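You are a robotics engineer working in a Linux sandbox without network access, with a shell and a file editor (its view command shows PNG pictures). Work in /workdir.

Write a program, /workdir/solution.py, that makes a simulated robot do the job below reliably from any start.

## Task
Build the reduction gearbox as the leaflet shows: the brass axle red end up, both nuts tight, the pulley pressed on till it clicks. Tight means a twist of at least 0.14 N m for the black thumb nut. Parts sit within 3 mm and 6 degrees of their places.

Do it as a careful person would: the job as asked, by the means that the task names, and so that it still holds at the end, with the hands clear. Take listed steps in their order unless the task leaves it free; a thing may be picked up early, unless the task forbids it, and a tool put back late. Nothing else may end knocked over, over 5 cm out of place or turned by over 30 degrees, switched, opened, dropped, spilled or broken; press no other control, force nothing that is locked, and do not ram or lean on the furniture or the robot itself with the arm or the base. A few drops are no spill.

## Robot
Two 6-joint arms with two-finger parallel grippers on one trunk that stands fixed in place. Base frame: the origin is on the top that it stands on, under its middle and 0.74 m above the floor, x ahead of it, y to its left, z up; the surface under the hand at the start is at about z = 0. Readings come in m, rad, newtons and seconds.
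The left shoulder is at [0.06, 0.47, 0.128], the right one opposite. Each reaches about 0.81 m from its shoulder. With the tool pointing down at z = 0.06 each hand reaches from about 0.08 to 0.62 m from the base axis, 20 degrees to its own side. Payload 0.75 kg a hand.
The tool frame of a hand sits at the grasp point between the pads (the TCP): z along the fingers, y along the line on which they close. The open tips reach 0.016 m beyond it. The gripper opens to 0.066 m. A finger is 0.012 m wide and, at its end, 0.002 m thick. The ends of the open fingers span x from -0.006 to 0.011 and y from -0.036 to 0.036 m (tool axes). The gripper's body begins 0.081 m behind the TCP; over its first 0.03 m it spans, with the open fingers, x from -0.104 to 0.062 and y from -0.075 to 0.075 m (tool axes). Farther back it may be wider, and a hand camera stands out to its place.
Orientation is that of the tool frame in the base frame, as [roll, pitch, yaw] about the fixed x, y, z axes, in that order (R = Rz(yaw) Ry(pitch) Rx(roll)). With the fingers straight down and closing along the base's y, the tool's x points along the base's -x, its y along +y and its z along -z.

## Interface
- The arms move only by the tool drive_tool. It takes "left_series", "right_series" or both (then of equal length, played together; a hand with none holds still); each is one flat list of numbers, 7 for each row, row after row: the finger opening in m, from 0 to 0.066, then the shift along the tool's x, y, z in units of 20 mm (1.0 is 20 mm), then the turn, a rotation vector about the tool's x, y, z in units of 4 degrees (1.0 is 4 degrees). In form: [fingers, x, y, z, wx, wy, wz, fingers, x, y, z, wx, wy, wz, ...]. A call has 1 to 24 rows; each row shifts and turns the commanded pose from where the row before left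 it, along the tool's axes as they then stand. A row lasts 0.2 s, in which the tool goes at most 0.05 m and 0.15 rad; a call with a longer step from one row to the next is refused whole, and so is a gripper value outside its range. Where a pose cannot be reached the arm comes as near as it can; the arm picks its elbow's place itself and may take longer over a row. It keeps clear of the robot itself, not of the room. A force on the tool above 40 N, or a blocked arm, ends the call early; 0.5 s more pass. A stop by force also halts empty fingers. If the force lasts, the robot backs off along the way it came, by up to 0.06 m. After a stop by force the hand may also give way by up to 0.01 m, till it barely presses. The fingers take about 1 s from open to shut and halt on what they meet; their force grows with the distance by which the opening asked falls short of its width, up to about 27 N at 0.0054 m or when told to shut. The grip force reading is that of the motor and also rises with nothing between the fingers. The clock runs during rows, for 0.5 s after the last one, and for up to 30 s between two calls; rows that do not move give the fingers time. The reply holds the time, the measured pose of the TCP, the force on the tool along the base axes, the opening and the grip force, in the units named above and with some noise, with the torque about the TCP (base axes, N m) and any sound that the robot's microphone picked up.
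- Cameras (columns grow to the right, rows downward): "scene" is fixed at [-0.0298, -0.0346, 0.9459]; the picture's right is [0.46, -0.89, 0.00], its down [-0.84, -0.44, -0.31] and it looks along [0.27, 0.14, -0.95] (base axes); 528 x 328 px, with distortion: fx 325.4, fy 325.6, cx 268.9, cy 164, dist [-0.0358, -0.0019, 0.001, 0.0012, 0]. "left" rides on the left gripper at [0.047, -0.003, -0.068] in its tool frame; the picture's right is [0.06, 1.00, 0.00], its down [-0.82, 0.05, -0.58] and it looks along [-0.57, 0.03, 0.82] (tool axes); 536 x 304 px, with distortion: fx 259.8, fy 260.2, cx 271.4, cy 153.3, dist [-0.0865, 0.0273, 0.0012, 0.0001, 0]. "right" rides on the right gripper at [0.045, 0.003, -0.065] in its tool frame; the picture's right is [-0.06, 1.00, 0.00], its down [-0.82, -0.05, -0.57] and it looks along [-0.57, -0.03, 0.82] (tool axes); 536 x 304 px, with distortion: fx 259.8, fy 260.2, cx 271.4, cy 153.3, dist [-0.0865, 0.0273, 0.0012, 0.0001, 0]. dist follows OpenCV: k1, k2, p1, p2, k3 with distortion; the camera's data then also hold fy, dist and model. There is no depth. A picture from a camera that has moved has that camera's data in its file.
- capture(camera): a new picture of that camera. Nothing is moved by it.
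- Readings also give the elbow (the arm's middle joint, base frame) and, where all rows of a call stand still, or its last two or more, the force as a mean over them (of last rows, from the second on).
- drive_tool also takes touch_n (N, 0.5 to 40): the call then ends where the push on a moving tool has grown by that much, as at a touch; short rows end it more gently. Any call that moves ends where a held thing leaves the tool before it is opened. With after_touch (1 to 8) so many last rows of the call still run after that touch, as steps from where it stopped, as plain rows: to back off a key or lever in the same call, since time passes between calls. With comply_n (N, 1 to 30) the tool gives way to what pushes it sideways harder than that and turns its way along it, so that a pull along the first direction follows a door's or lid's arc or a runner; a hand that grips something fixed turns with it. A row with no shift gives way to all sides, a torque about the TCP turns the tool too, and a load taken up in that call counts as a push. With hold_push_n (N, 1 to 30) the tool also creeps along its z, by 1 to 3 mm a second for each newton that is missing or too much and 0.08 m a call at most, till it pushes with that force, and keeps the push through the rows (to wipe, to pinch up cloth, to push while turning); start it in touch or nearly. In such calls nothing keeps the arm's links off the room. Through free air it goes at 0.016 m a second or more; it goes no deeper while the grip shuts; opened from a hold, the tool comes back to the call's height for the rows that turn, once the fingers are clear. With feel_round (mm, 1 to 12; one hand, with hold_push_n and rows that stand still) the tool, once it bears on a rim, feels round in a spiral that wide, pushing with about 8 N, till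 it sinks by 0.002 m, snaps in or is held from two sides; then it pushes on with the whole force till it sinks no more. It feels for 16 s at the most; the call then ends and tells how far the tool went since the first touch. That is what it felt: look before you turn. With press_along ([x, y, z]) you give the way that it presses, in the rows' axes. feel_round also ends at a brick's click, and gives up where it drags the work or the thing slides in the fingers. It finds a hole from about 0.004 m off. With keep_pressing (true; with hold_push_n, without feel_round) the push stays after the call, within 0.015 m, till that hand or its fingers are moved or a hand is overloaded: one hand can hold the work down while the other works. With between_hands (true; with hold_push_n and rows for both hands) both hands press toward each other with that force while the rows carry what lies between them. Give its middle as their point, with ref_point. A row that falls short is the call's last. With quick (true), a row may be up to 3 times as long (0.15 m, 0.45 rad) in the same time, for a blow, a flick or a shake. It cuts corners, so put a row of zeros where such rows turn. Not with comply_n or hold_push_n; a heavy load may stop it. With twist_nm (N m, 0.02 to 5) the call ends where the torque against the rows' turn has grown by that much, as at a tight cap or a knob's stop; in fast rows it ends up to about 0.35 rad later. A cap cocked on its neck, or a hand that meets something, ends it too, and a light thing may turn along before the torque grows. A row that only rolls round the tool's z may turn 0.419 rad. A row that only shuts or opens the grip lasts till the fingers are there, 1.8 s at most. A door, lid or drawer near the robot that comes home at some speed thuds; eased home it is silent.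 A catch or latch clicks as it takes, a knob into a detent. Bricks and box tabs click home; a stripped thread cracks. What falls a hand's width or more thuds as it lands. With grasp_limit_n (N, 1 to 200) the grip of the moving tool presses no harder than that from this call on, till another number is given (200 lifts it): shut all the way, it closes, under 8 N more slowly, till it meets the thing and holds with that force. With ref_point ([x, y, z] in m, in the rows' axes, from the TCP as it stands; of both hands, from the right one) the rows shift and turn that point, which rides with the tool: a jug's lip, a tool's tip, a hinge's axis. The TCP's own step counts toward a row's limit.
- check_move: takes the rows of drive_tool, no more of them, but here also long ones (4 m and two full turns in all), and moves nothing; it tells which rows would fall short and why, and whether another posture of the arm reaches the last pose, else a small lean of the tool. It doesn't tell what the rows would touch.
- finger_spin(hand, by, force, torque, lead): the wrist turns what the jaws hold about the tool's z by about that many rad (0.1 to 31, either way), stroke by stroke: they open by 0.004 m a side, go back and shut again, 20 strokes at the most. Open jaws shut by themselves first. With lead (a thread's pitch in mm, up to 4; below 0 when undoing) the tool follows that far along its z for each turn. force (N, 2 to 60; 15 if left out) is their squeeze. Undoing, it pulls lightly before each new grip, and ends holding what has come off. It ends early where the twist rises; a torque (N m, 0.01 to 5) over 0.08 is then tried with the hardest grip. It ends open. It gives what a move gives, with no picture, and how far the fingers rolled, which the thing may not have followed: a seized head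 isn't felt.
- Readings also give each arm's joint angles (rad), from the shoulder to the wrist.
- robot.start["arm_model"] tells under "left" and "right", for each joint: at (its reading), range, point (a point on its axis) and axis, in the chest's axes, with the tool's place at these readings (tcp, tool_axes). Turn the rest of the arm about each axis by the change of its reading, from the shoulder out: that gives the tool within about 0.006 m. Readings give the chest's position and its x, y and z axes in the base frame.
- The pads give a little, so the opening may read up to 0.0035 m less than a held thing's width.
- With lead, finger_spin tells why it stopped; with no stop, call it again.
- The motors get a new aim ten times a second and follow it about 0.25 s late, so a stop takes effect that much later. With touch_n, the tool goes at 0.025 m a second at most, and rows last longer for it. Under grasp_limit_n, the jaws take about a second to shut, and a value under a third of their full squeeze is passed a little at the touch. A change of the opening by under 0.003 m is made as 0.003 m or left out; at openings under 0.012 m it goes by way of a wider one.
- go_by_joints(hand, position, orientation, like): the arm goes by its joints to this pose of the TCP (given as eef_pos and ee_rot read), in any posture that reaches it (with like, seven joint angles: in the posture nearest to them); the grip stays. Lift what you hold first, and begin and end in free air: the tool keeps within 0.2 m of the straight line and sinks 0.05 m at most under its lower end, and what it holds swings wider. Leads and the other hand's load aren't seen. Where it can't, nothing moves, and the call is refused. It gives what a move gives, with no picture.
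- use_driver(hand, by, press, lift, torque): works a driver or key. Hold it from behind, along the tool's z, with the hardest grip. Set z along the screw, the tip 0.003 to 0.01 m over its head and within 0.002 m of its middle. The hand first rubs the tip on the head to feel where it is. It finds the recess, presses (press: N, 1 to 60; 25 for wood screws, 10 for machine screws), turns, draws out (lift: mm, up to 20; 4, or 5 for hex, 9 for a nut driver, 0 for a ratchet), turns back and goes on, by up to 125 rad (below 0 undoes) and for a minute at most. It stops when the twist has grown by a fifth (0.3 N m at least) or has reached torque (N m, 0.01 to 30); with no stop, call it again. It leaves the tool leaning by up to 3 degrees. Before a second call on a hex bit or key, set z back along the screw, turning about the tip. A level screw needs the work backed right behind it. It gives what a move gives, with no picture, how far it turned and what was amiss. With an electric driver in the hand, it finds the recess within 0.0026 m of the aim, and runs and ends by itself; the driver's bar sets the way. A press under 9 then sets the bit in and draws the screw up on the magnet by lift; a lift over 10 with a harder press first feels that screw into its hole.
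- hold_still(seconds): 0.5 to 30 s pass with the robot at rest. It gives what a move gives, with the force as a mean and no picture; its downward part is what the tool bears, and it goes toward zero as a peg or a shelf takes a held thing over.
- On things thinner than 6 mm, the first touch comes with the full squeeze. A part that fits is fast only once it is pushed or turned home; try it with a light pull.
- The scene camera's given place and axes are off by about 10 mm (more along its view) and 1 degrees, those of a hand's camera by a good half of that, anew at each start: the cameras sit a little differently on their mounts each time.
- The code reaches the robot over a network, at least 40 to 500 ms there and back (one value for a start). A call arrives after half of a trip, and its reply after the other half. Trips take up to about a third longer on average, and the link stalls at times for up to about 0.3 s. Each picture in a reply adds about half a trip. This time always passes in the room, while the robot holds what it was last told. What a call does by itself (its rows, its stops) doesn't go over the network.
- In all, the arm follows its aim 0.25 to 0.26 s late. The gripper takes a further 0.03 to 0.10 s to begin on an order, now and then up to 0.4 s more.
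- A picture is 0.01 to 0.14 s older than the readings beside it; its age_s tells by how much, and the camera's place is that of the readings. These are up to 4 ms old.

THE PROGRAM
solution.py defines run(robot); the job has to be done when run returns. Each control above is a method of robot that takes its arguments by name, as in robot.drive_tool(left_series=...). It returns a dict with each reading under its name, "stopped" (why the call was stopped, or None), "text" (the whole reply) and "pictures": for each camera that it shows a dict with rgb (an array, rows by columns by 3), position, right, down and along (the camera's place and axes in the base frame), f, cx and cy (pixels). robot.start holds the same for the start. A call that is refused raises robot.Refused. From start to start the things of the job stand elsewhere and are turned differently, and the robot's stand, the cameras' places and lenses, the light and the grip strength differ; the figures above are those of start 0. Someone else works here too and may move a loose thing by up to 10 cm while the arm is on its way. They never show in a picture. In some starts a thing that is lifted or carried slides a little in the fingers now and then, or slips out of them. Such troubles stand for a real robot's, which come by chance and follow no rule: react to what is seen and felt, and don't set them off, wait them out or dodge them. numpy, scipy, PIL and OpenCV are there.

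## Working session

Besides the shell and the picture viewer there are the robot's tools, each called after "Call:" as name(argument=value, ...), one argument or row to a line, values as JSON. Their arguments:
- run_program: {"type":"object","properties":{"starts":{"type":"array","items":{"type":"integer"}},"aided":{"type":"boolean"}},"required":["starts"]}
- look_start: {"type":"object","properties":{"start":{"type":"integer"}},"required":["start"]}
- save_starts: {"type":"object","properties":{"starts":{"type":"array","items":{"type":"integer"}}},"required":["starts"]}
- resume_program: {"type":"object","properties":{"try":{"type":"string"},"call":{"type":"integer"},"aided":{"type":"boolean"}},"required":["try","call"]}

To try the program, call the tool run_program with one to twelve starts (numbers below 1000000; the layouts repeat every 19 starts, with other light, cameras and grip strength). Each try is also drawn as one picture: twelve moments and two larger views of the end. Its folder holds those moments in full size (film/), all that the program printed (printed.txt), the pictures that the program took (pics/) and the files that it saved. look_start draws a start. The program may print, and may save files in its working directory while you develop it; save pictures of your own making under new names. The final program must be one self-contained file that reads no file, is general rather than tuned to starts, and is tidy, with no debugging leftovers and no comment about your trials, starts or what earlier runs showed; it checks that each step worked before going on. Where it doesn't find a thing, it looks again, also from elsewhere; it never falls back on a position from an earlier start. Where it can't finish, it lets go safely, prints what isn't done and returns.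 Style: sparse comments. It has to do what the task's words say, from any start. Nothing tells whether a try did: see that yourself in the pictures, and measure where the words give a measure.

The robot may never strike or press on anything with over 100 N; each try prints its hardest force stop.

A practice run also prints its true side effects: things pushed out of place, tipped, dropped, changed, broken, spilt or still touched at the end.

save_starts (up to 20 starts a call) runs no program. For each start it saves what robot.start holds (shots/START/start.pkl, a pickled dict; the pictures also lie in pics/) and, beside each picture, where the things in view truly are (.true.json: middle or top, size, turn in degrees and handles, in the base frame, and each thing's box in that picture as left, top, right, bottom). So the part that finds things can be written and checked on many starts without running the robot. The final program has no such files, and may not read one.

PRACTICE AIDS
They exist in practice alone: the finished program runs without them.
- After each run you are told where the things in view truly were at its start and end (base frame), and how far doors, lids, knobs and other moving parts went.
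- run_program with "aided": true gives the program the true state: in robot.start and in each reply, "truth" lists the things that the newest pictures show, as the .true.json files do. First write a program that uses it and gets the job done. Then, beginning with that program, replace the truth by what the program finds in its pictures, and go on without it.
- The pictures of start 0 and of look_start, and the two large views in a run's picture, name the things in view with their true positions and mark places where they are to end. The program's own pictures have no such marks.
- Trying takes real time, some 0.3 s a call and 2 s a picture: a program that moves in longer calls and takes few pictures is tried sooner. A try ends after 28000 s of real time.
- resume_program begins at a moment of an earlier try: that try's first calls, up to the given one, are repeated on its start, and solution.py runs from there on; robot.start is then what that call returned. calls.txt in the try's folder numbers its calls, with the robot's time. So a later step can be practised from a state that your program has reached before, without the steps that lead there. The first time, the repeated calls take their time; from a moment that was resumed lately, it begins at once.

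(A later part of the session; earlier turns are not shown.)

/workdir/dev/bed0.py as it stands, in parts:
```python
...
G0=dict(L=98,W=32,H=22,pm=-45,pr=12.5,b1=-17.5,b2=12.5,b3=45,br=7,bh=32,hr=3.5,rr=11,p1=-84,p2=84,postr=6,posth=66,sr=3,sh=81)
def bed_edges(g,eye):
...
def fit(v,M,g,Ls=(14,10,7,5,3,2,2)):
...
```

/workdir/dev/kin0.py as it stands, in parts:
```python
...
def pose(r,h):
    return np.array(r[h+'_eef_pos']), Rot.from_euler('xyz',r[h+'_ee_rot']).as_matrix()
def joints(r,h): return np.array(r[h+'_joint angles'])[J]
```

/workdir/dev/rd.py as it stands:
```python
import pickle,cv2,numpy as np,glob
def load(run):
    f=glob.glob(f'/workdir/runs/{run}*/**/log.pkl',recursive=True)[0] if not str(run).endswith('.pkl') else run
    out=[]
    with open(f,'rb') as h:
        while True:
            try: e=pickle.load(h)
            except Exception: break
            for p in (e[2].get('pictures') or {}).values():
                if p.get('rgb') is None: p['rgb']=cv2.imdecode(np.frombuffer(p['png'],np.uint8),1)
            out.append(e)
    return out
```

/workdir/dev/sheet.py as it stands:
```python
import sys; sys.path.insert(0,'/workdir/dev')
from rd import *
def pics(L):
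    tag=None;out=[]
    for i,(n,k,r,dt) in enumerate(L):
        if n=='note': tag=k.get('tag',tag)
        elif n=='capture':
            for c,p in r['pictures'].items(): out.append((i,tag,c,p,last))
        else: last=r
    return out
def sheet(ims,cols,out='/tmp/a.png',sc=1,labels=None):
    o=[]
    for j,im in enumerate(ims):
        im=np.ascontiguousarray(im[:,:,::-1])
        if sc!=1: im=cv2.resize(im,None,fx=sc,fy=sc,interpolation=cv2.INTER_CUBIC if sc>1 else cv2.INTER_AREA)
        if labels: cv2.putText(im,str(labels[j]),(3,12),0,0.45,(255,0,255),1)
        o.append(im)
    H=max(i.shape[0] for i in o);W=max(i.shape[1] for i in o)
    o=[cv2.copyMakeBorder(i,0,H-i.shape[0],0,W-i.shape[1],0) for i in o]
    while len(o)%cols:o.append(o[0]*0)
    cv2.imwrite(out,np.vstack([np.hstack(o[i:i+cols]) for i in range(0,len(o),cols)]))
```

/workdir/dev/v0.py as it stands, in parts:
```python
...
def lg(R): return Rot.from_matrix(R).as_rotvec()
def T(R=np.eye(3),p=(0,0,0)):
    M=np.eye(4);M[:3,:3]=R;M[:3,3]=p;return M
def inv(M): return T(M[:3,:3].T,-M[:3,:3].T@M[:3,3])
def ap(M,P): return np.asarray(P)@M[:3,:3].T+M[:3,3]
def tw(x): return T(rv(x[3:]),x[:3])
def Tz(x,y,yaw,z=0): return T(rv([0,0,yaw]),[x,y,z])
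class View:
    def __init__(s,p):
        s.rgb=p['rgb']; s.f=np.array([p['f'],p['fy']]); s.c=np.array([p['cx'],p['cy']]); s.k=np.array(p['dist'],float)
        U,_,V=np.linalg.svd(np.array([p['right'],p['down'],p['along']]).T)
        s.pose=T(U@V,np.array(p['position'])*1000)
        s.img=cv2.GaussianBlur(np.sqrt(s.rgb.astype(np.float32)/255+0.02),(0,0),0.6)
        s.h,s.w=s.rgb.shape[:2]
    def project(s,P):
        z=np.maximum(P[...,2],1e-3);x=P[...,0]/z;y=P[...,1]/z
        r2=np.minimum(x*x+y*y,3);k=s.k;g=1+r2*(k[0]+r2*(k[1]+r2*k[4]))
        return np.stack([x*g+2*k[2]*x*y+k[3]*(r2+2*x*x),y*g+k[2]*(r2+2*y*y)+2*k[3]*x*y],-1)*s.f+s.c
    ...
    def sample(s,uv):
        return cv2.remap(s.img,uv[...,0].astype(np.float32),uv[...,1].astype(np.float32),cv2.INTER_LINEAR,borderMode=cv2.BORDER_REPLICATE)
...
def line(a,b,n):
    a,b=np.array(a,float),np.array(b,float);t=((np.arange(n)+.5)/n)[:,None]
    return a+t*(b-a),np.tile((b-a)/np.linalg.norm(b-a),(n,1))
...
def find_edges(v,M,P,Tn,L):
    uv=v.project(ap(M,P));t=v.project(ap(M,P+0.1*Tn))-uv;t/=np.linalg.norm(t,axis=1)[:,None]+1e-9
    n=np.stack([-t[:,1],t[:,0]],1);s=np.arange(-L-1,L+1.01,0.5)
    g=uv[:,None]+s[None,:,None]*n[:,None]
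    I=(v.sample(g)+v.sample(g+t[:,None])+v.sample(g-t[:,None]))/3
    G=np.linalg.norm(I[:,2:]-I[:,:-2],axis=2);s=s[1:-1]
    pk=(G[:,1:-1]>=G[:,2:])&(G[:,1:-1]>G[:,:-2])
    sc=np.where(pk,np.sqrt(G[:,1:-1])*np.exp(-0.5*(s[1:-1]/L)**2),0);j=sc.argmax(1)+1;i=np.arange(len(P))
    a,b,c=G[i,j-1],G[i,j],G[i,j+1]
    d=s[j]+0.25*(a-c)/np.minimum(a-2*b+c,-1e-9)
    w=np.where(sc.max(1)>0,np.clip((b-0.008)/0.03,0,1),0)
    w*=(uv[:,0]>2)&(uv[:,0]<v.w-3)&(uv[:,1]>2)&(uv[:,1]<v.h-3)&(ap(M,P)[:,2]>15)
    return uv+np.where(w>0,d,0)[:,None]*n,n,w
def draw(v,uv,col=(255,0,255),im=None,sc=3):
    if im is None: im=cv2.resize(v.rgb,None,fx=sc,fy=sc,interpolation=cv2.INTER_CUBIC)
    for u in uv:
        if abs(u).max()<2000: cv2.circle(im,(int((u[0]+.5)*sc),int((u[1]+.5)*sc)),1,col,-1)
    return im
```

View /tmp/a.png

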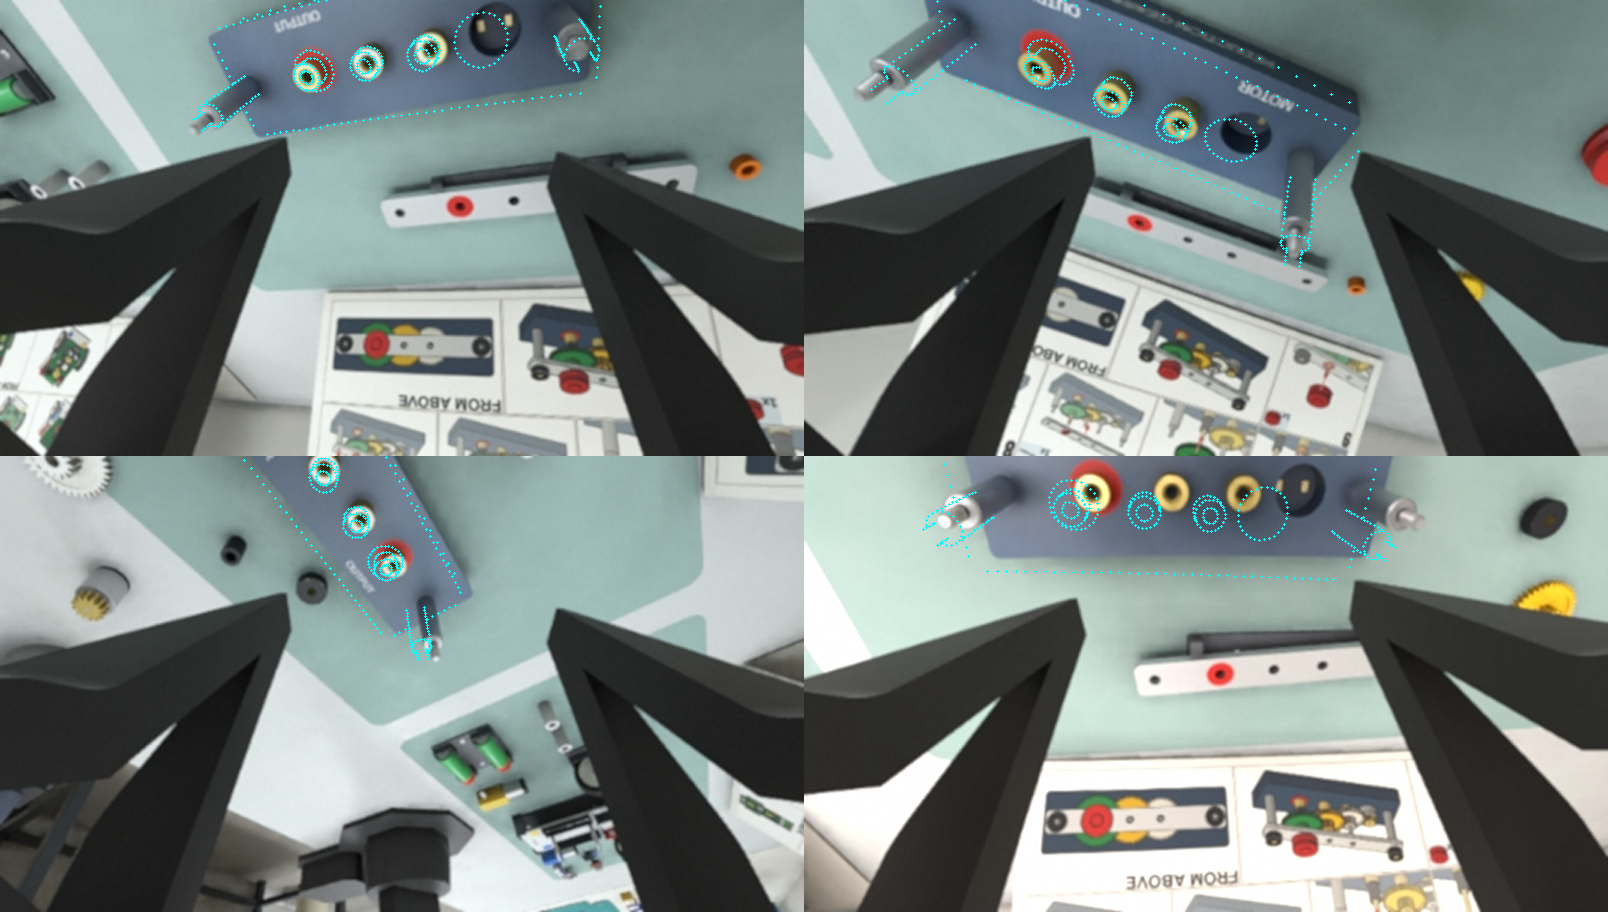

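```bash
cd /workdir; cat > dev/bed1.py <<'E'
from bed0 import *
import pickle
from scipy.optimize import least_squares
L=load('005'); Q=[p for p in pics(L) if p[1]=='bed']
B=Tz(311,-11,np.radians(-91))
g=dict(G0,pm=-49,b1=-20.5,b2=10,b3=43,pr=12.5,postr=6)
V=[View(q[3]) for q in Q];Ms=[]
def coarse(v,M):
    c=v.rgb.astype(np.float32)+10;c/=c.sum(2,keepdims=True)
    blue=((c[...,2]-c[...,1]>0.025)&(c[...,2]-c[...,0]>0.07)).astype(np.float32)
    X,Y=np.meshgrid(np.arange(-110,111,3.),np.arange(-44,45,3.));P=np.stack([X.ravel(),Y.ravel(),X.ravel()*0+22],1)
    lab=np.where((abs(P[:,0])<98)&(abs(P[:,1])<32),1.,-1.)
    for x,r in((g['pm'],13),(g['b1'],8),(g['b2'],8),(g['b3'],12)): lab[np.hypot(P[:,0]-x,P[:,1])<r]=-3 if x>-40 else 0
    best=(-1e9,)
    for a in np.radians([-6,-4,-2,0,2,4,6]):
      for dx in np.arange(-18,19,1.5):
        for dy in np.arange(-18,19,1.5):
            M2=M@Tz(dx,dy,a);uv=v.project(ap(M2,P)).round().astype(int);ok=(uv[:,0]>=0)&(uv[:,0]<v.w)&(uv[:,1]>=0)&(uv[:,1]<v.h)
            s=(blue[uv[ok,1],uv[ok,0]]*lab[ok]).sum()-0.3*lab[ok].sum()
            if s>best[0]:best=(s,M2)
    return best[1]
for v in V: Ms.append(fit(v,coarse(v,inv(v.pose)@B),g,(8,6,5,4,3))[0])
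keys=[k for k in g if k not in('L','W','sh')]
for rnd in range(6):
    A=np.zeros((len(keys),)*2);b=np.zeros(len(keys));st=[]
    Lr=3 if rnd<3 else 2
    for i,v in enumerate(V):
        M,e,n,w,r=fit(v,Ms[i],g,(3,Lr));Ms[i]=M;eye=inv(M)[:3,3]
        P=bed_edges(g,eye)[0];res=lambda M,P:((v.project(ap(M,P))-e)*n).sum(1)
        r=res(M,P);ww=w/(1+(r/0.6)**2)
        st.append((ww.sum()/w.sum(),w.sum()))
        if st[-1][0]<0.45:continue
        Jm=np.stack([res(M@tw(d*1e-4),P)-r for d in np.eye(6)],1)/1e-4
        Jg=np.stack([res(M,bed_edges(dict(g,**{k:g[k]+1e-3}),eye)[0])-r for k in keys],1)/1e-3
        S=np.linalg.solve(Jm.T@(Jm*ww[:,None]),Jm.T@(Jg*ww[:,None]));Jr=Jg-Jm@S
        A+=Jr.T@(Jr*ww[:,None]);b+=Jr.T@(ww*r)
    d=-np.linalg.solve(A+np.eye(len(keys)),b)
    for k,x in zip(keys,d):g[k]+=x*1.3
    print({k:round(float(x),2) for k,x in g.items()})
print(np.array(st).T)
pickle.dump((g,Ms,st),open('/tmp/bedfit.pkl','wb'))
ims=[]
for i in (17,21,5,40):
    v=V[i];M=Ms[i];P,Tn,vis=bed_edges(g,inv(M)[:3,3]);ims.append(draw(v,v.project(ap(M,P[vis])),(0,255,255),sc=3)[:380])
sheet(ims,1)
E
cd dev; time python3 bed1.py
```

```text
{'L': 98.0, 'W': 32.0, 'H': 22.08, 'pm': -50.36, 'pr': 12.14, 'b1': -21.54, 'b2': 9.67, 'b3': 43.27, 'br': 7.19, 'bh': 32.39, 'hr': 3.4, 'rr': 11.41, 'p1': -84.56, 'p2': 84.39, 'postr': 6.04, 'posth': 66.57, 'sr': 2.73, 'sh': 81.0}
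{'L': 98.0, 'W': 32.0, 'H': 21.99, 'pm': -51.69, 'pr': 11.94, 'b1': -22.59, 'b2': 9.24, 'b3': 43.39, 'br': 7.37, 'bh': 32.87, 'hr': 3.37, 'rr': 11.64, 'p1': -84.84, 'p2': 84.5, 'postr': 6.05, 'posth': 67.1, 'sr': 2.56, 'sh': 81.0}
{'L': 98.0, 'W': 32.0, 'H': 21.8, 'pm': -52.92, 'pr': 11.99, 'b1': -23.44, 'b2': 8.76, 'b3': 43.31, 'br': 7.46, 'bh': 33.07, 'hr': 3.38, 'rr': 11.75, 'p1': -85.46, 'p2': 84.52, 'postr': 6.06, 'posth': 67.01, 'sr': 2.48, 'sh': 81.0}
{'L': 98.0, 'W': 32.0, 'H': 21.2, 'pm': -53.81, 'pr': 12.08, 'b1': -24.02, 'b2': 8.33, 'b3': 43.04, 'br': 7.49, 'bh': 32.59, 'hr': 3.42, 'rr': 11.8, 'p1': -86.17, 'p2': 84.45, 'postr': 6.1, 'posth': 66.01, 'sr': 2.49, 'sh': 81.0}
{'L': 98.0, 'W': 32.0, 'H': 20.65, 'pm': -54.54, 'pr': 12.13, 'b1': -24.54, 'b2': 7.89, 'b3': 42.69, 'br': 7.51, 'bh': 32.11, 'hr': 3.44, 'rr': 11.82, 'p1': -86.89, 'p2': 84.26, 'postr': 6.14, 'posth': 65.18, 'sr': 2.53, 'sh': 81.0}
{'L': 98.0, 'W': 32.0, 'H': 20.31, 'pm': -54.75, 'pr': 12.12, 'b1': -24.73, 'b2': 7.72, 'b3': 42.55, 'br': 7.51, 'bh': 31.8, 'hr': 3.45, 'rr': 11.83, 'p1': -87.09, 'p2': 84.18, 'postr': 6.16, 'posth': 64.74, 'sr': 2.56, 'sh': 81.0}
[[  0.81   0.77   0.8    0.84   0.82   0.81   0.83   0.86   0.81   0.83   0.8    0.81   0.8    0.85   0.83   0.81   0.79   0.8    0.78   0.71   0.75   0.74   0.48   0.77   0.82   0.76   0.73   0.72
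    0.51   0.47   0.8    0.79   0.73   0.73   0.73   0.82   0.78   0.77   0.76   0.76   0.74   0.82   0.76   0.75]
 [286.54 262.71 261.15 183.17 287.87 276.98 302.69 232.24 274.04 259.11 317.18 296.37 287.24 241.5  184.55 270.22 264.72 338.1  163.86 261.48 165.92 365.49 228.04 250.94 319.24 251.82 285.42 311.66
  277.94 259.39 217.42 204.7  304.05 243.4  248.79 146.92 208.04 125.13 230.05 313.69 346.46  50.66 312.14 244.1 ]]
real	0m36.741s
user	0m36.117s
sys	0m0.650s
```

View /tmp/a.png

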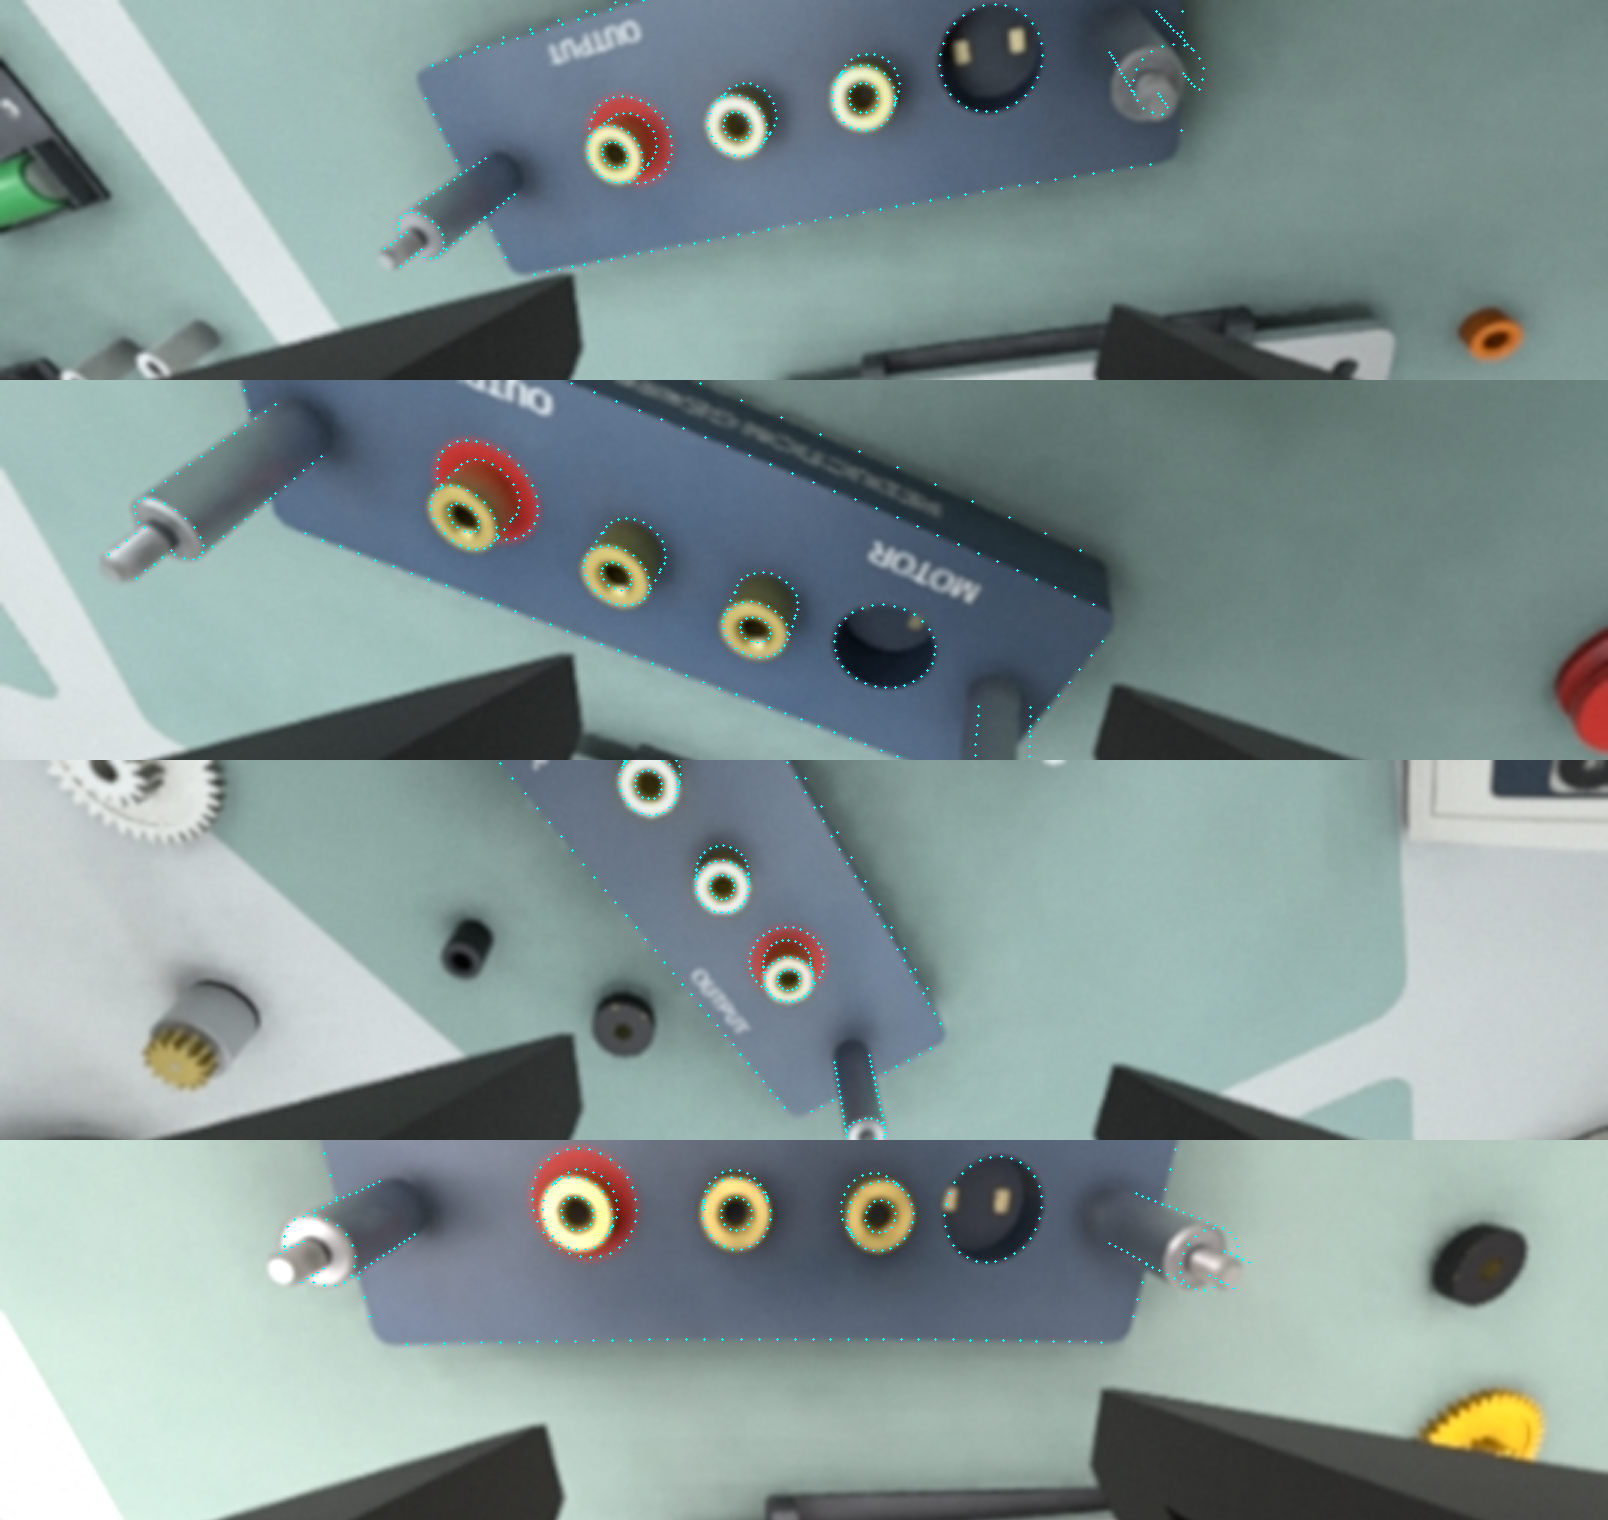

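```bash
cd /workdir/dev; python3 - <<'E'
import re
s=open('v0.py').read()
s=s.replace("s.img=cv2.GaussianBlur(np.sqrt(s.rgb.astype(np.float32)/255+0.02),(0,0),0.6)","s.img=cv2.GaussianBlur(s.rgb.astype(np.float32)/255,(0,0),0.6)")
s=s.replace("np.clip((b-0.008)/0.03,0,1)","np.clip((b/np.sqrt(I[i,j].mean(1)+0.05)-0.016)/0.06,0,1)")
open('v0.py','w').write(s)
s=open('bed1.py').read()
s=s.replace("g=dict(G0,pm=-49,b1=-20.5,b2=10,b3=43,pr=12.5,postr=6)","g=dict(G0,pm=-55,b1=-25,b2=7.5,b3=42.5,pr=12.2,postr=6,H=20,br=7.5,bh=31.5,rr=12,posth=64.5,sr=2.6,p1=-84,p2=84)")
s=s.replace("for rnd in range(6)","for rnd in range(9)").replace("    print({k","    if rnd%2==0:print({k")
open('bed1.py','w').write(s)
E
python3 bed1.py; cat > err.py <<'E'
from bed0 import *; from kin0 import Kin,pose,joints
import pickle
from scipy.optimize import least_squares
L=load('005'); Q=[p for p in pics(L) if p[1]=='bed']
g,Ms,st=pickle.load(open('/tmp/bedfit.pkl','rb'))
B=Tz(311,-11,np.radians(-91))
for h in('left','right'):
    K=Kin(L[0][2],h);D=[]
    for q,M,s in zip(Q,Ms,st):
        if q[2]!=h or s[0]<0.65 or s[1]<140:continue
        p,R=pose(q[4],h);Tt=T(R,p*1000);v=View(q[3]);X=inv(Tt)@v.pose
        D.append((K.ik(p,R,joints(q[4],h)),v.pose,B@inv(M),X))
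    X0=np.mean([d[3] for d in D],0);U,_,V=np.linalg.svd(X0[:3,:3]);X0[:3,:3]=U@V
    print(h,X0[:3,3],np.std([d[3][:3,3] for d in D],0))
    def model(x,q):
        p,R=K.fk(q+x[:6]);return Tz(x[12],x[13],x[14])@T(R,p*1000)@tw(x[6:12])@X0
    def res(x):
        o=[]
        for q,_,C,_ in D:
            E=model(x,q);pt=np.array([0,0,130.]);o+=[ap(E,pt)-ap(C,pt),lg(E[:3,:3]@C[:3,:3].T)*100]
        return np.r_[np.concatenate(o),x[:6]*2,x[6:9]*.02,x[9:12]*10,x[12:14],x[14]*100]
    r=least_squares(res,np.zeros(15),loss='soft_l1');x=r.x
    print('dq deg',np.degrees(x[:6]),'mount',x[6:9],np.degrees(x[9:12]),x[12:])
    for (q,Cr,C,X),e in zip(D,r.fun[:6*len(D)].reshape(-1,6)):
        Tr=Cr@inv(X0);Tt=C@inv(X0)
        print(np.degrees(q).round(),'raw',(Tt[:3,3]-Tr[:3,3]).round(1),np.degrees(lg(Tt[:3,:3]@Tr[:3,:3].T)).round(1),'res',e[:3].round(1),np.degrees(e[3:]/100).round(2))
E
python3 err.py
```

```text
{'L': 98.0, 'W': 32.0, 'H': 19.98, 'pm': -55.05, 'pr': 12.18, 'b1': -25.12, 'b2': 7.3, 'b3': 42.16, 'br': 7.42, 'bh': 31.68, 'hr': 3.7, 'rr': 11.96, 'p1': -84.08, 'p2': 83.85, 'postr': 6.2, 'posth': 64.36, 'sr': 2.64, 'sh': 81.0}
{'L': 98.0, 'W': 32.0, 'H': 20.09, 'pm': -55.07, 'pr': 12.18, 'b1': -25.15, 'b2': 7.29, 'b3': 42.16, 'br': 7.43, 'bh': 31.86, 'hr': 3.79, 'rr': 11.96, 'p1': -84.13, 'p2': 83.99, 'postr': 6.28, 'posth': 64.43, 'sr': 2.71, 'sh': 81.0}
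{'L': 98.0, 'W': 32.0, 'H': 20.2, 'pm': -55.04, 'pr': 12.19, 'b1': -25.12, 'b2': 7.31, 'b3': 42.17, 'br': 7.44, 'bh': 31.99, 'hr': 3.82, 'rr': 11.97, 'p1': -84.11, 'p2': 84.04, 'postr': 6.29, 'posth': 64.54, 'sr': 2.75, 'sh': 81.0}
{'L': 98.0, 'W': 32.0, 'H': 20.23, 'pm': -55.04, 'pr': 12.19, 'b1': -25.11, 'b2': 7.31, 'b3': 42.17, 'br': 7.43, 'bh': 32.03, 'hr': 3.82, 'rr': 11.97, 'p1': -84.11, 'p2': 84.04, 'postr': 6.29, 'posth': 64.58, 'sr': 2.76, 'sh': 81.0}
{'L': 98.0, 'W': 32.0, 'H': 20.22, 'pm': -55.04, 'pr': 12.19, 'b1': -25.11, 'b2': 7.31, 'b3': 42.18, 'br': 7.44, 'bh': 32.02, 'hr': 3.82, 'rr': 11.97, 'p1': -84.11, 'p2': 84.04, 'postr': 6.29, 'posth': 64.57, 'sr': 2.75, 'sh': 81.0}
[[  0.86   0.79   0.84   0.87   0.85   0.83   0.86   0.87   0.84   0.86   0.83   0.84   0.85   0.88   0.85   0.86   0.85   0.84   0.81   0.79   0.82   0.86   0.8    0.82   0.84   0.81   0.83   0.81
    0.8    0.78   0.81   0.83   0.8    0.86   0.5    0.88   0.86   0.82   0.83   0.83   0.8    0.8    0.78   0.81]
 [292.7  261.83 256.78 183.67 287.37 275.15 305.56 231.49 272.76 258.78 318.92 293.76 288.29 241.05 188.02 275.71 272.77 358.33 164.6  280.38 165.03 390.9  281.11 249.64 316.04 253.37 286.33 302.37
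  320.97 307.3  216.42 202.69 302.78 235.27 200.69 145.03 206.03 125.22 228.29 329.37 345.85  48.34 309.92 241.3 ]]
left [ 46.95  -3.33 -68.71] [0.68 0.51 0.35]
dq deg [-0.54 -0.17  0.16  0.52  1.03 -2.02] mount [-1.86 -3.27 -1.32] [-0.75 -0.41  0.08] [ 0.15  0.32 -0.01]
[  60.   29.   71.    1.   67. -110.] raw [-0.9  7.1  0.1] [-0.2  1.  -1.8] res [-0.   0.7  0. ] [ 0.04 -0.12  0.03]
[ 76.  37.  51. -17.  96. -87.] raw [-1.9  6.9  1.7] [ 0.3  1.1 -1.8] res [ 0.4 -0.1 -0.3] [-0.03  0.2  -0.13]
[ 61.  35.  58.   4.  80. -90.] raw [-1.9  6.5  1.6] [-0.3  0.5 -1.9] res [1.  0.4 0.2] [0.04 0.04 0.06]
[ 54.  32.  61.  18.  86. -90.] raw [-1.1  6.   2.8] [-0.9  0.4 -1.9] res [ 0.6  0.1 -0.1] [ 0.05 -0.27  0.13]
[ 55.  28.  63.  12.  77. -79.] raw [-2.3  5.6  1.4] [-0.6  0.2 -1.9] res [-0.7 -0.4  0.4] [ 0.19  0.1  -0.09]
[ 56.  37.  43.   8.  91. -67.] raw [-2.3  5.   1.9] [-0.5  0.3 -1.9] res [-0.4 -0.5 -0. ] [ 0.06 -0.09 -0.06]
[ 55.  27.  71.  12.  72. -63.] raw [-2.6  3.8  2.1] [-0.4 -0.1 -1.8] res [ 0.1 -0.3  0.7] [ 0.01  0.18 -0.04]
[ 55.  37.  54.  17.  86. -54.] raw [-1.8  3.9  3. ] [-0.6 -0.1 -1.9] res [-0.9 -0.3  0.2] [-0.   -0.11  0.03]
[ 66.  40.  47.  -8.  90. -32.] raw [-2.7  2.4  1. ] [ 0.3  0.1 -1.9] res [-0.2  0.  -0.1] [ 0.09  0.33 -0.3 ]
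[ 57.  36.  58.   8.  79. -33.] raw [-1.9  2.   2.4] [-0.1 -0.2 -1.8] res [0.5 0.3 0.1] [ 0.07 -0.14  0.1 ]
[ 71.  19.  76. -13.  72.  -5.] raw [-2.1  2.4 -0.1] [ 0.8 -0.5 -1.4] res [ 0.1 -1.  -0.3] [ 0.16  0.35 -0.06]
[ 55.  19.  78.  12.  71. -19.] raw [-0.6  1.2  2.8] [ 0.3 -0.2 -1.7] res [-0.2  0.3 -0.3] [ 0.08 -0.28  0.13]
[ 70.  23.  76. -17.  68.  14.] raw [-0.9  1.1  0.2] [ 1.1 -0.4 -1.3] res [ 0.  -0.2 -0.1] [ 0.1   0.3  -0.01]
[59. 21. 78.  8. 63.  3.] raw [-0.1  1.   2.6] [ 0.9 -0.3 -1.6] res [-0.1 -0.2 -1.3] [-0.06 -0.2   0.03]
[64. 30. 67. -5. 70. 21.] raw [0.4 0.  1.8] [ 1.4 -0.  -1.4] res [-0.3  0.4 -0.2] [-0.24 -0.05 -0.13]
[62. 21. 85. -0. 54. 26.] raw [1.  0.2 1.6] [ 1.3 -0.3 -1.4] res [ 0.5 -0.4  0.5] [ 0.03 -0.12  0.07]
[65. 27. 73. -6. 66. 41.] raw [1.8 0.5 1.8] [ 1.4 -0.  -1.5] res [-0.1  0.1 -0.2] [-0.   -0.08 -0.  ]
[59. 23. 72.  4. 73. 41.] raw [2.8 0.4 1.7] [ 1.1  0.2 -1.9] res [-0.   0.1 -0. ] [ 0.13 -0.25  0.24]
[64. 34. 53. -7. 84. 57.] raw [2.2 0.7 1.5] [ 1.5  0.2 -1.7] res [ 0.2 -0.  -0.1] [0.07 0.13 0.06]
[ 67.  34.  59. -12.  79.  70.] raw [3.1 0.5 1.5] [ 1.8  0.5 -1.5] res [0.1 0.1 0.5] [ 0.05 -0.    0.15]
[53. 35. 53. 10. 87. 65.] raw [4.8 0.6 1.8] [ 1.2  0.6 -2.1] res [-0.2  0.7  0.6] [ 0.01 -0.35  0.03]
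[ 73.  19.  89. -19.  61.  97.] raw [4.9 1.8 2. ] [ 2.1  0.4 -1. ] res [-0.6 -0.4 -0.4] [-0.02  0.19  0.06]
right [ 47.62   2.7  -68.04] [0.45 0.45 0.43]
dq deg [ 0.11  0.17 -0.1  -2.12  1.53  3.44] mount [-5.91 -1.42 -2.34] [-0.72  0.54  0.14] [0.07 0.92 0.01]
[  57.   12.   88.    8.   70. -114.] raw [-3.1 -0.1  0.7] [-3.5 -0.7 -2.2] res [ 1.  -0.6 -0.4] [ 0.14  0.22 -0.24]
[  58.   39.   40.    7.  105. -102.] raw [-1.8  1.   1.4] [-3.7 -1.2 -3. ] res [ 0.3 -0.4  0.1] [-0.03 -0.01  0.04]
[ 69.  20.  76. -15.  75. -82.] raw [-0.5  2.8  1.3] [-2.4 -1.2 -3.2] res [-0.4 -0.1 -0.2] [0.15 0.16 0.03]
[ 55.  22.  74.  11.  75. -89.] raw [-0.7  1.6  0.7] [-3.6 -0.  -2.1] res [ 0.1 -0.3  0.4] [ 0.05 -0.14 -0.13]
[ 54.  32.  60.  12.  85. -81.] raw [-0.1  1.8  0.6] [-3.7 -0.1 -2.2] res [-0.4 -0.4 -0. ] [-0.25  0.04 -0.1 ]
[ 54.  28.  67.  12.  80. -73.] raw [0.6 2.3 0.5] [-3.6  0.1 -2. ] res [0.1 0.5 0.5] [-0.11  0.12 -0.08]
[ 56.  18.  79.   7.  73. -60.] raw [1.5 2.4 0.7] [-3.2  0.1 -2.1] res [0.8 0.7 0.5] [ 0.02  0.17 -0.04]
[ 56.  23.  75.   8.  75. -53.] raw [2.4 2.8 0.7] [-3.2  0.3 -2.1] res [-0.1  0.1 -0.3] [-0.12  0.02 -0.05]
[ 65.  30.  52.  -2.  94. -32.] raw [5.7 3.4 1.7] [-2.7 -0.  -3.3] res [-0.9 -0.1 -0.6] [ 0.   -0.38  0.14]
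[ 62.  17.  77.  -1.  69. -25.] raw [5.3 2.2 1.9] [-2.3  0.6 -2.5] res [0.4 0.5 0.2] [-0.21 -0.22 -0.06]
[ 63.  19.  77.  -1.  74. -16.] raw [6.5 2.5 2.1] [-2.5  0.4 -2.5] res [0.4 0.7 1.1] [ 0.37 -0.34  0.04]
[62. 21. 83. -1. 61. -8.] raw [6.2 2.1 1.9] [-2.2  0.6 -2.1] res [-0.3 -0.3  0.3] [-0.09 -0.06  0.07]
[54. 33. 61. 14. 78. -2.] raw [ 7.   0.  -0.8] [-2.9  0.7 -2. ] res [-0.7 -0.2 -0.4] [-0.04  0.17  0.05]
[ 71.  22.  83. -19.  65.  35.] raw [8.2 1.4 4.6] [-0.9 -0.4 -2.7] res [-0.7  0.5 -0.3] [0.37 0.23 0.36]
[ 68.  28.  73. -15.  73.  47.] raw [ 8.8 -0.7  4.1] [-1.1 -0.6 -2.8] res [0.3 0.3 0.1] [0.17 0.17 0.28]
[ 69.  27.  68. -13.  80.  55.] raw [ 9.1 -1.9  4.1] [-1.1 -0.7 -3. ] res [ 0.3 -1.  -0.9] [-0.06 -0.02  0.21]
[60. 31. 59.  3. 83. 53.] raw [ 8.7 -4.   0.5] [-1.8 -0.1 -2.8] res [ 0.5 -0.6  0.4] [-0.11 -0.13 -0.04]
[45. 37. 51. 25. 93. 59.] raw [ 6.2 -6.  -4. ] [-2.9  0.5 -2.1] res [-0.1 -0.3 -0.7] [-0.17  0.26 -0.1 ]
[56. 44. 44. 16. 96. 77.] raw [ 7.8 -6.4 -2. ] [-2.6 -0.3 -2.6] res [-1.1  0.1  0.2] [0.1  0.04 0.05]
```

```bash
cd /workdir/dev; cat > fing.py <<'E'
from bed0 import *; from kin0 import Kin,pose,joints
from scipy.optimize import least_squares
L=load('005'); Q=[p for p in pics(L) if p[1]=='fing']
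mount={'left':np.r_[-1.86,-3.27,-1.32,np.radians([-0.75,-0.41,0.08])],'right':np.r_[-5.91,-1.42,-2.34,np.radians([-0.72,0.54,0.14])]}
def X(q):
    p,R=pose(q[4],q[2]);v=View(q[3]);X0=inv(T(R,p*1000))@v.pose
    return v,tw(mount[q[2]])@X0
# hand-read points, right camera, (picture, u, v) at 1.5x for the -y and +y fingers
pts={'N':{7:[(273,143),(552,125)],10:[(1168-804,136),(1262-804,129)],11:[(383,590-456),(440,586-456)]},
     'F':{7:[(281,178),(549,160)],10:[(1172-804,175),(1262-804,168)],11:[(386,628-456),(440,625-456)]},
     'apex':{7:[(248,204),(583,182)],10:[(1157-804,198),(1280-804,190)]},
     'dip':{7:[(68,241),None],10:[(1058-804,231),(1388-804,210)],11:[(296,684-456),(538,669-456)],13:[(1174-804,679-456),(1268-804,673-456)]},
     'bump':{10:[(1005-804,215),(1452-804,189)],11:[(255,668-456),(590,648-456)],13:[(1148-804,662-456),(1298-804,652-456)]},
     'base':{10:[(1083,None)]}}
del pts['base']
for k,d in pts.items():
    def res(x):
        o=[]
        for i,uvs in d.items():
            v,C=X(Q[i]);g=Q[i][4]['right_finger_gap']*1000
            for s,uv in zip((-1,1),uvs):
                if uv: o.append(v.project(ap(inv(C),[x[0],s*(g/2+x[1])+x[3],x[2]]))-((np.array(uv)+.5)/1.5-.5))
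        return np.concatenate(o)
    r=least_squares(res,[0,0,0,0]);print(k,r.x,np.abs(r.fun).max())
ims=[]
for i in (0,3,7,10):
    v,C=X(Q[i]);im=cv2.resize((255*(v.rgb/255.)**.5).astype(np.uint8),None,fx=1.5,fy=1.5);ims.append(im)
E
python3 fing.py
```

```text
N [ 7.98  0.23 17.28  0.37] 1.100922387645852
F [-1.08  0.15 15.78  0.32] 2.120110938292413
apex [ 2.05  1.62 -1.46  0.15] 1.850808070880845
dip [ 19.37   5.4  -37.95   0.35] 5.522508504163454
bump [ 26.71   5.47 -46.81   0.59] 4.2500423926858275
```

```bash
cd /workdir/dev; cat > fing2.py <<'E'
from bed0 import *; from kin0 import Kin,pose,joints
import pickle
from scipy.optimize import least_squares
L=load('005'); Q=[p for p in pics(L) if p[1]=='fing']
mount={'left':np.r_[-1.86,-3.27,-1.32,np.radians([-0.75,-0.41,0.08])],'right':np.r_[-5.91,-1.42,-2.34,np.radians([-0.72,0.54,0.14])]}
D=[]
for q in Q:
    p,R=pose(q[4],q[2]);v=View(q[3]);D.append((v,inv(T(R,p*1000))@v.pose,q[4][q[2]+'_finger_gap']*1000,q[2]))
for h in mount:
    X0=np.mean([d[1] for d in D if d[3]==h],0);U,_,V=np.linalg.svd(X0[:3,:3]);X0[:3,:3]=U@V
    D=[(v,X0 if hh==h else X,g,hh) for v,X,g,hh in D]
def tri(d,z):
    def res(x):
        o=[]
        for i,ls in d.items():
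            v,X,g,h=D[i];C=tw(mount[h])@X
            for s,uv in ls:
                ray=v.ray(np.array(uv)/1.5);a=ap(inv(C),[x[0],s*(g/2+x[1]),z]);b=ap(inv(C),[N0[0],s*(g/2+N0[1]),N0[2]])
                n=np.cross(a,b);o.append(n@ray/np.linalg.norm(n)*260)
        return o
    r=least_squares(res,[0,5]);print(r.x,r.fun);return r.x
N0=[8,.2,17.3];A=tri({7:[(-1,(40,227)),(1,(740,159))],10:[(-1,(965-804,210)),(1,(1470-804,182))],11:[(-1,(200,663-456))],13:[(-1,(1060-804,659-456)),(1,(1380-804,640-456))]},-20)
N0=[-1,.15,15.8];Cc=tri({7:[(-1,(193,450)),(1,(668,450))],10:[(-1,(1127-804,450)),(1,(1338-804,450))],11:[(-1,(350,450)),(1,(511,450))],13:[(-1,(1195-804,450)),(1,(1272-804,450))]},-20)
def edges(x,g):
    E=[]
    for s in(-1,1):
        f=lambda p:np.array([p[0],s*(g/2+p[1]),p[2]])
        N,F,A,C=f(x[0:3]),f(x[3:6]),f([x[6],x[7],-20]),f([x[8],x[9],-20])
        E+=[line(N+(A-N)*.04,N+(A-N)*.75,25),line(F+(C-F)*.04,F+(C-F)*.9,25),line(N+(F-N)*.15,N+(F-N)*.85,8)]
    return np.vstack([e[0] for e in E]),np.vstack([e[1] for e in E])
x=np.r_[8,.2,17.3,-1,.15,15.8,A,Cc,np.zeros(12)]
def cam(x,d): return inv(tw(x[10:16] if d[3]=='left' else x[16:22])@tw(mount[d[3]])@d[1])
use=[d for d in D if d[2]>5]
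for Lr in (8,5,3,2,2):
    ob=[find_edges(d[0],cam(x,d),*edges(x,d[2]),Lr) for d in use]
    def res(x):
        return np.concatenate([((d[0].project(ap(cam(x,d),edges(x,d[2])[0]))-e)*n).sum(1)*w for d,(e,n,w) in zip(use,ob)]+[x[10:]*np.tile([1,1,1,200,200,200],2)])
    r=least_squares(res,x,loss='cauchy',f_scale=0.25*Lr,max_nfev=10);x=r.x
print(x[:10],x[10:13],np.degrees(x[13:16]),x[16:19],np.degrees(x[19:]),np.median(abs(r.fun)))
# mounts over all starts
out=[]
for s in range(19):
    st=pickle.load(open(f'../shots/{s}/start.pkl','rb'))
    for h in('left','right'):
        v=View(st['pictures'][h]);p,R=pose(st,h);X=inv(T(R,p*1000))@v.pose;P,Tn=edges(x,66)
        dark=cv2.GaussianBlur(v.img.mean(2),(0,0),1);best=(-9,)
        for dx in np.arange(-9,10,1.):
          for dy in np.arange(-9,10,1.):
            for dz in np.arange(-9,10,1.5):
                M=inv(T(p=[dx,dy,dz])@X);uv=v.project(ap(M,P));t=v.project(ap(M,P+Tn*.1))-uv;n=np.stack([-t[:,1],t[:,0]],1);n/=np.linalg.norm(n,axis=1)[:,None]
                g=v.sample(np.stack([uv+2*n,uv-2*n])).mean(2);sc=np.minimum(abs(g[0]-g[1]),0.25).mean()
                if sc>best[0]:best=(sc,[dx,dy,dz])
        y=np.r_[best[1],0,0,0]
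        for Lr in(4,2,2):
            e,n,w=find_edges(v,inv(tw(y)@X),P,Tn,Lr)
            r=least_squares(lambda y:np.r_[((v.project(ap(inv(tw(y)@X),P))-e)*n).sum(1)*w,y[3:]*30],y,loss='cauchy',f_scale=.4);y=r.x
        c=(tw(y)@X)[:3,3];out.append(np.r_[c-X[:3,3],np.degrees(y[3:]),np.median(abs(r.fun)),X[:3,3]])
out=np.array(out);print(out[:6]);print(out.mean(0),out.std(0),abs(out).max(0),sep='\n')
ims=[]
for i in (0,3,8,11):
    d=D[i];ims.append(draw(d[0],d[0].project(ap(cam(x,d),edges(x,d[2])[0])),(255,255,0),sc=1.5))
sheet(ims,2)
E
python3 fing2.py
```

```text
[12.65 24.73] [ 4.03  2.36 -3.41  0.91 -1.17  2.23 -1.52]
[-15.89   4.19] [-2.46 -2.47 -0.2  -0.79  0.17  2.31  1.7   0.34]
[  8.39   0.24  19.14  -1.51  -0.02  17.68  15.56  19.79 -15.34   3.9 ] [-1.05 -0.34 -0.31] [-0.15 -0.01 -0.23] [0.24 0.09 0.8 ] [0.17 0.01 0.08] 0.13447793776947609
[[  5.52   0.38   7.03   0.16  -0.38  -0.45   0.06  46.6   -3.74 -68.56]
 [  9.9   -0.57 -12.99   0.16   0.51   0.39   0.07  44.47   2.93 -65.04]
 [ -2.58  -4.91  -1.5   -0.9   -0.28  -0.14   0.08  47.86  -3.05 -68.67]
 [ -6.51  -1.7   -2.16  -0.47   0.68   0.26   0.08  47.39   2.34 -67.8 ]
 [  0.54  -2.39  -1.58   0.29  -0.37  -0.07   0.09  47.6   -3.58 -68.79]
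 [ -0.17   2.39  -5.55   0.25  -0.06   0.02   0.09  46.4    2.48 -67.84]]
[  0.72   0.7    0.71  -0.    -0.07   0.05   0.07  46.87  -0.06 -68.34]
[4.56 3.29 6.33 0.45 0.36 0.37 0.01 0.67 2.96 0.68]
[10.56  8.88 15.98  0.9   0.68  0.83  0.1  47.98  3.74 69.  ]
```

View /tmp/a.png

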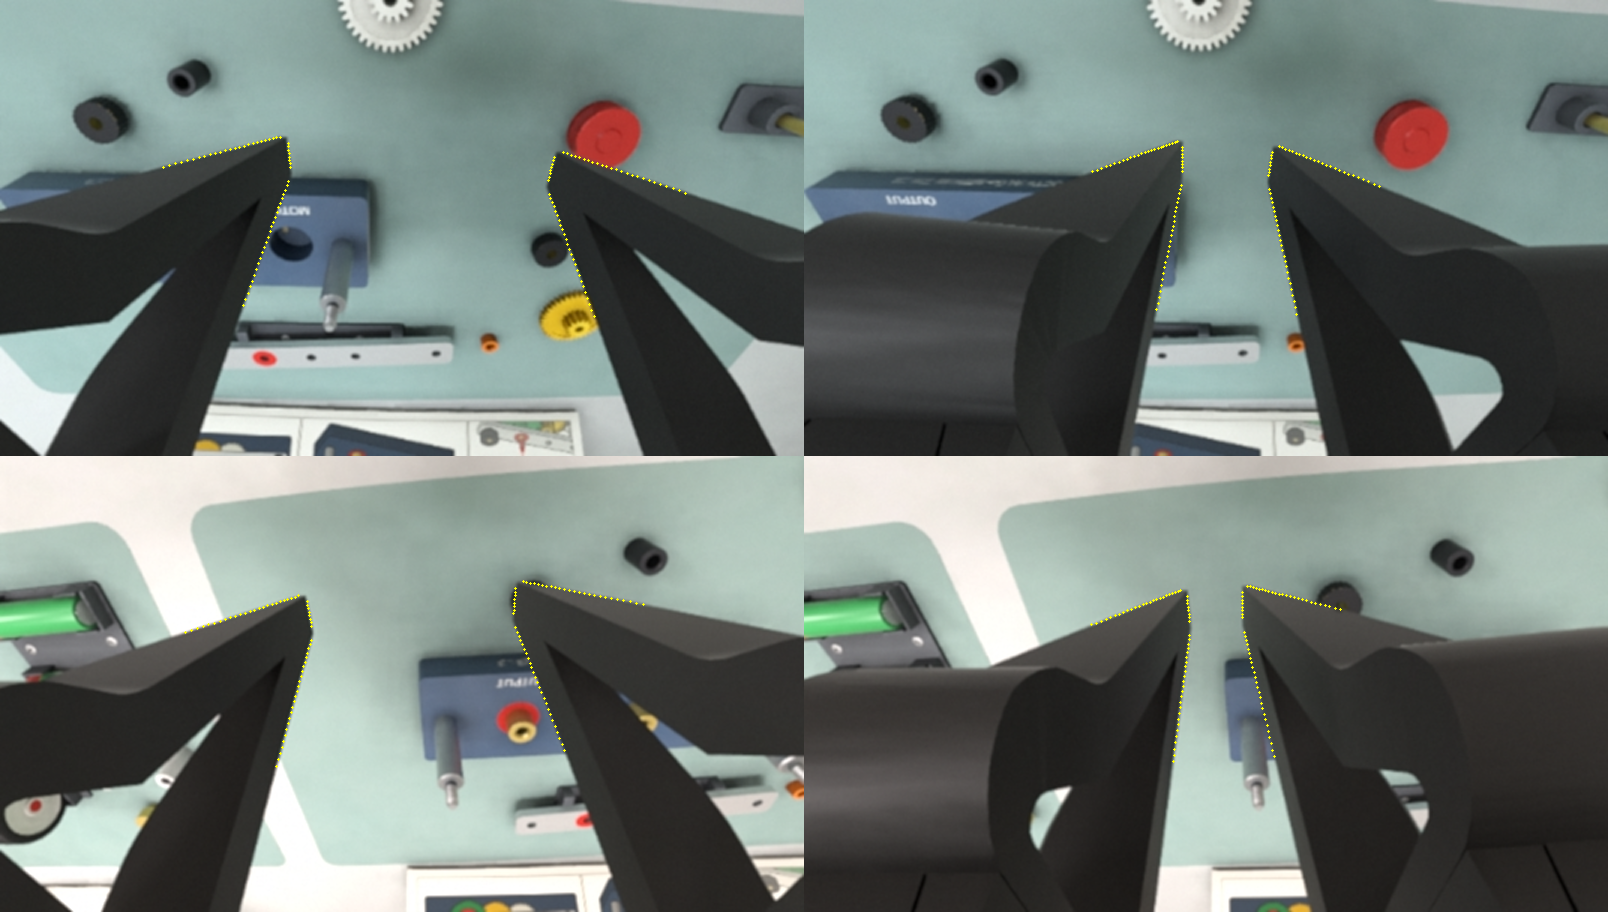

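```bash
cd /workdir/dev; cat > /tmp/a.py <<'E'
import sys; sys.path.insert(0,'/workdir/dev')
from sheet import *
L=load('005'); P={p[0]:p for p in pics(L)}
C=[(83,280,80),(86,262,85),(113,283,80),(116,264,85),(133,272,83),(136,273,65),(123,283,80),(126,274,80),(103,277,88),(106,263,88),(93,274,90),(96,270,94),(73,286,82),(76,262,100),(253,285,100),(148,268,55)]
ims=[]
for i,x,y in C:
    w=66 if i in(83,86,113,116,133,136,148) else 50 if i in(123,126,103,106) else 33
    im=P[i][3]['rgb'][max(y-w,0):y+w,x-w:x+w]
    if i in(93,96,253): im=(255*(im/255.)**.55).astype(np.uint8)
    ims.append(cv2.resize(im,(396,396),interpolation=cv2.INTER_CUBIC))
sheet(ims,4)
E
python3 /tmp/a.py
```

```text
(no output)
```

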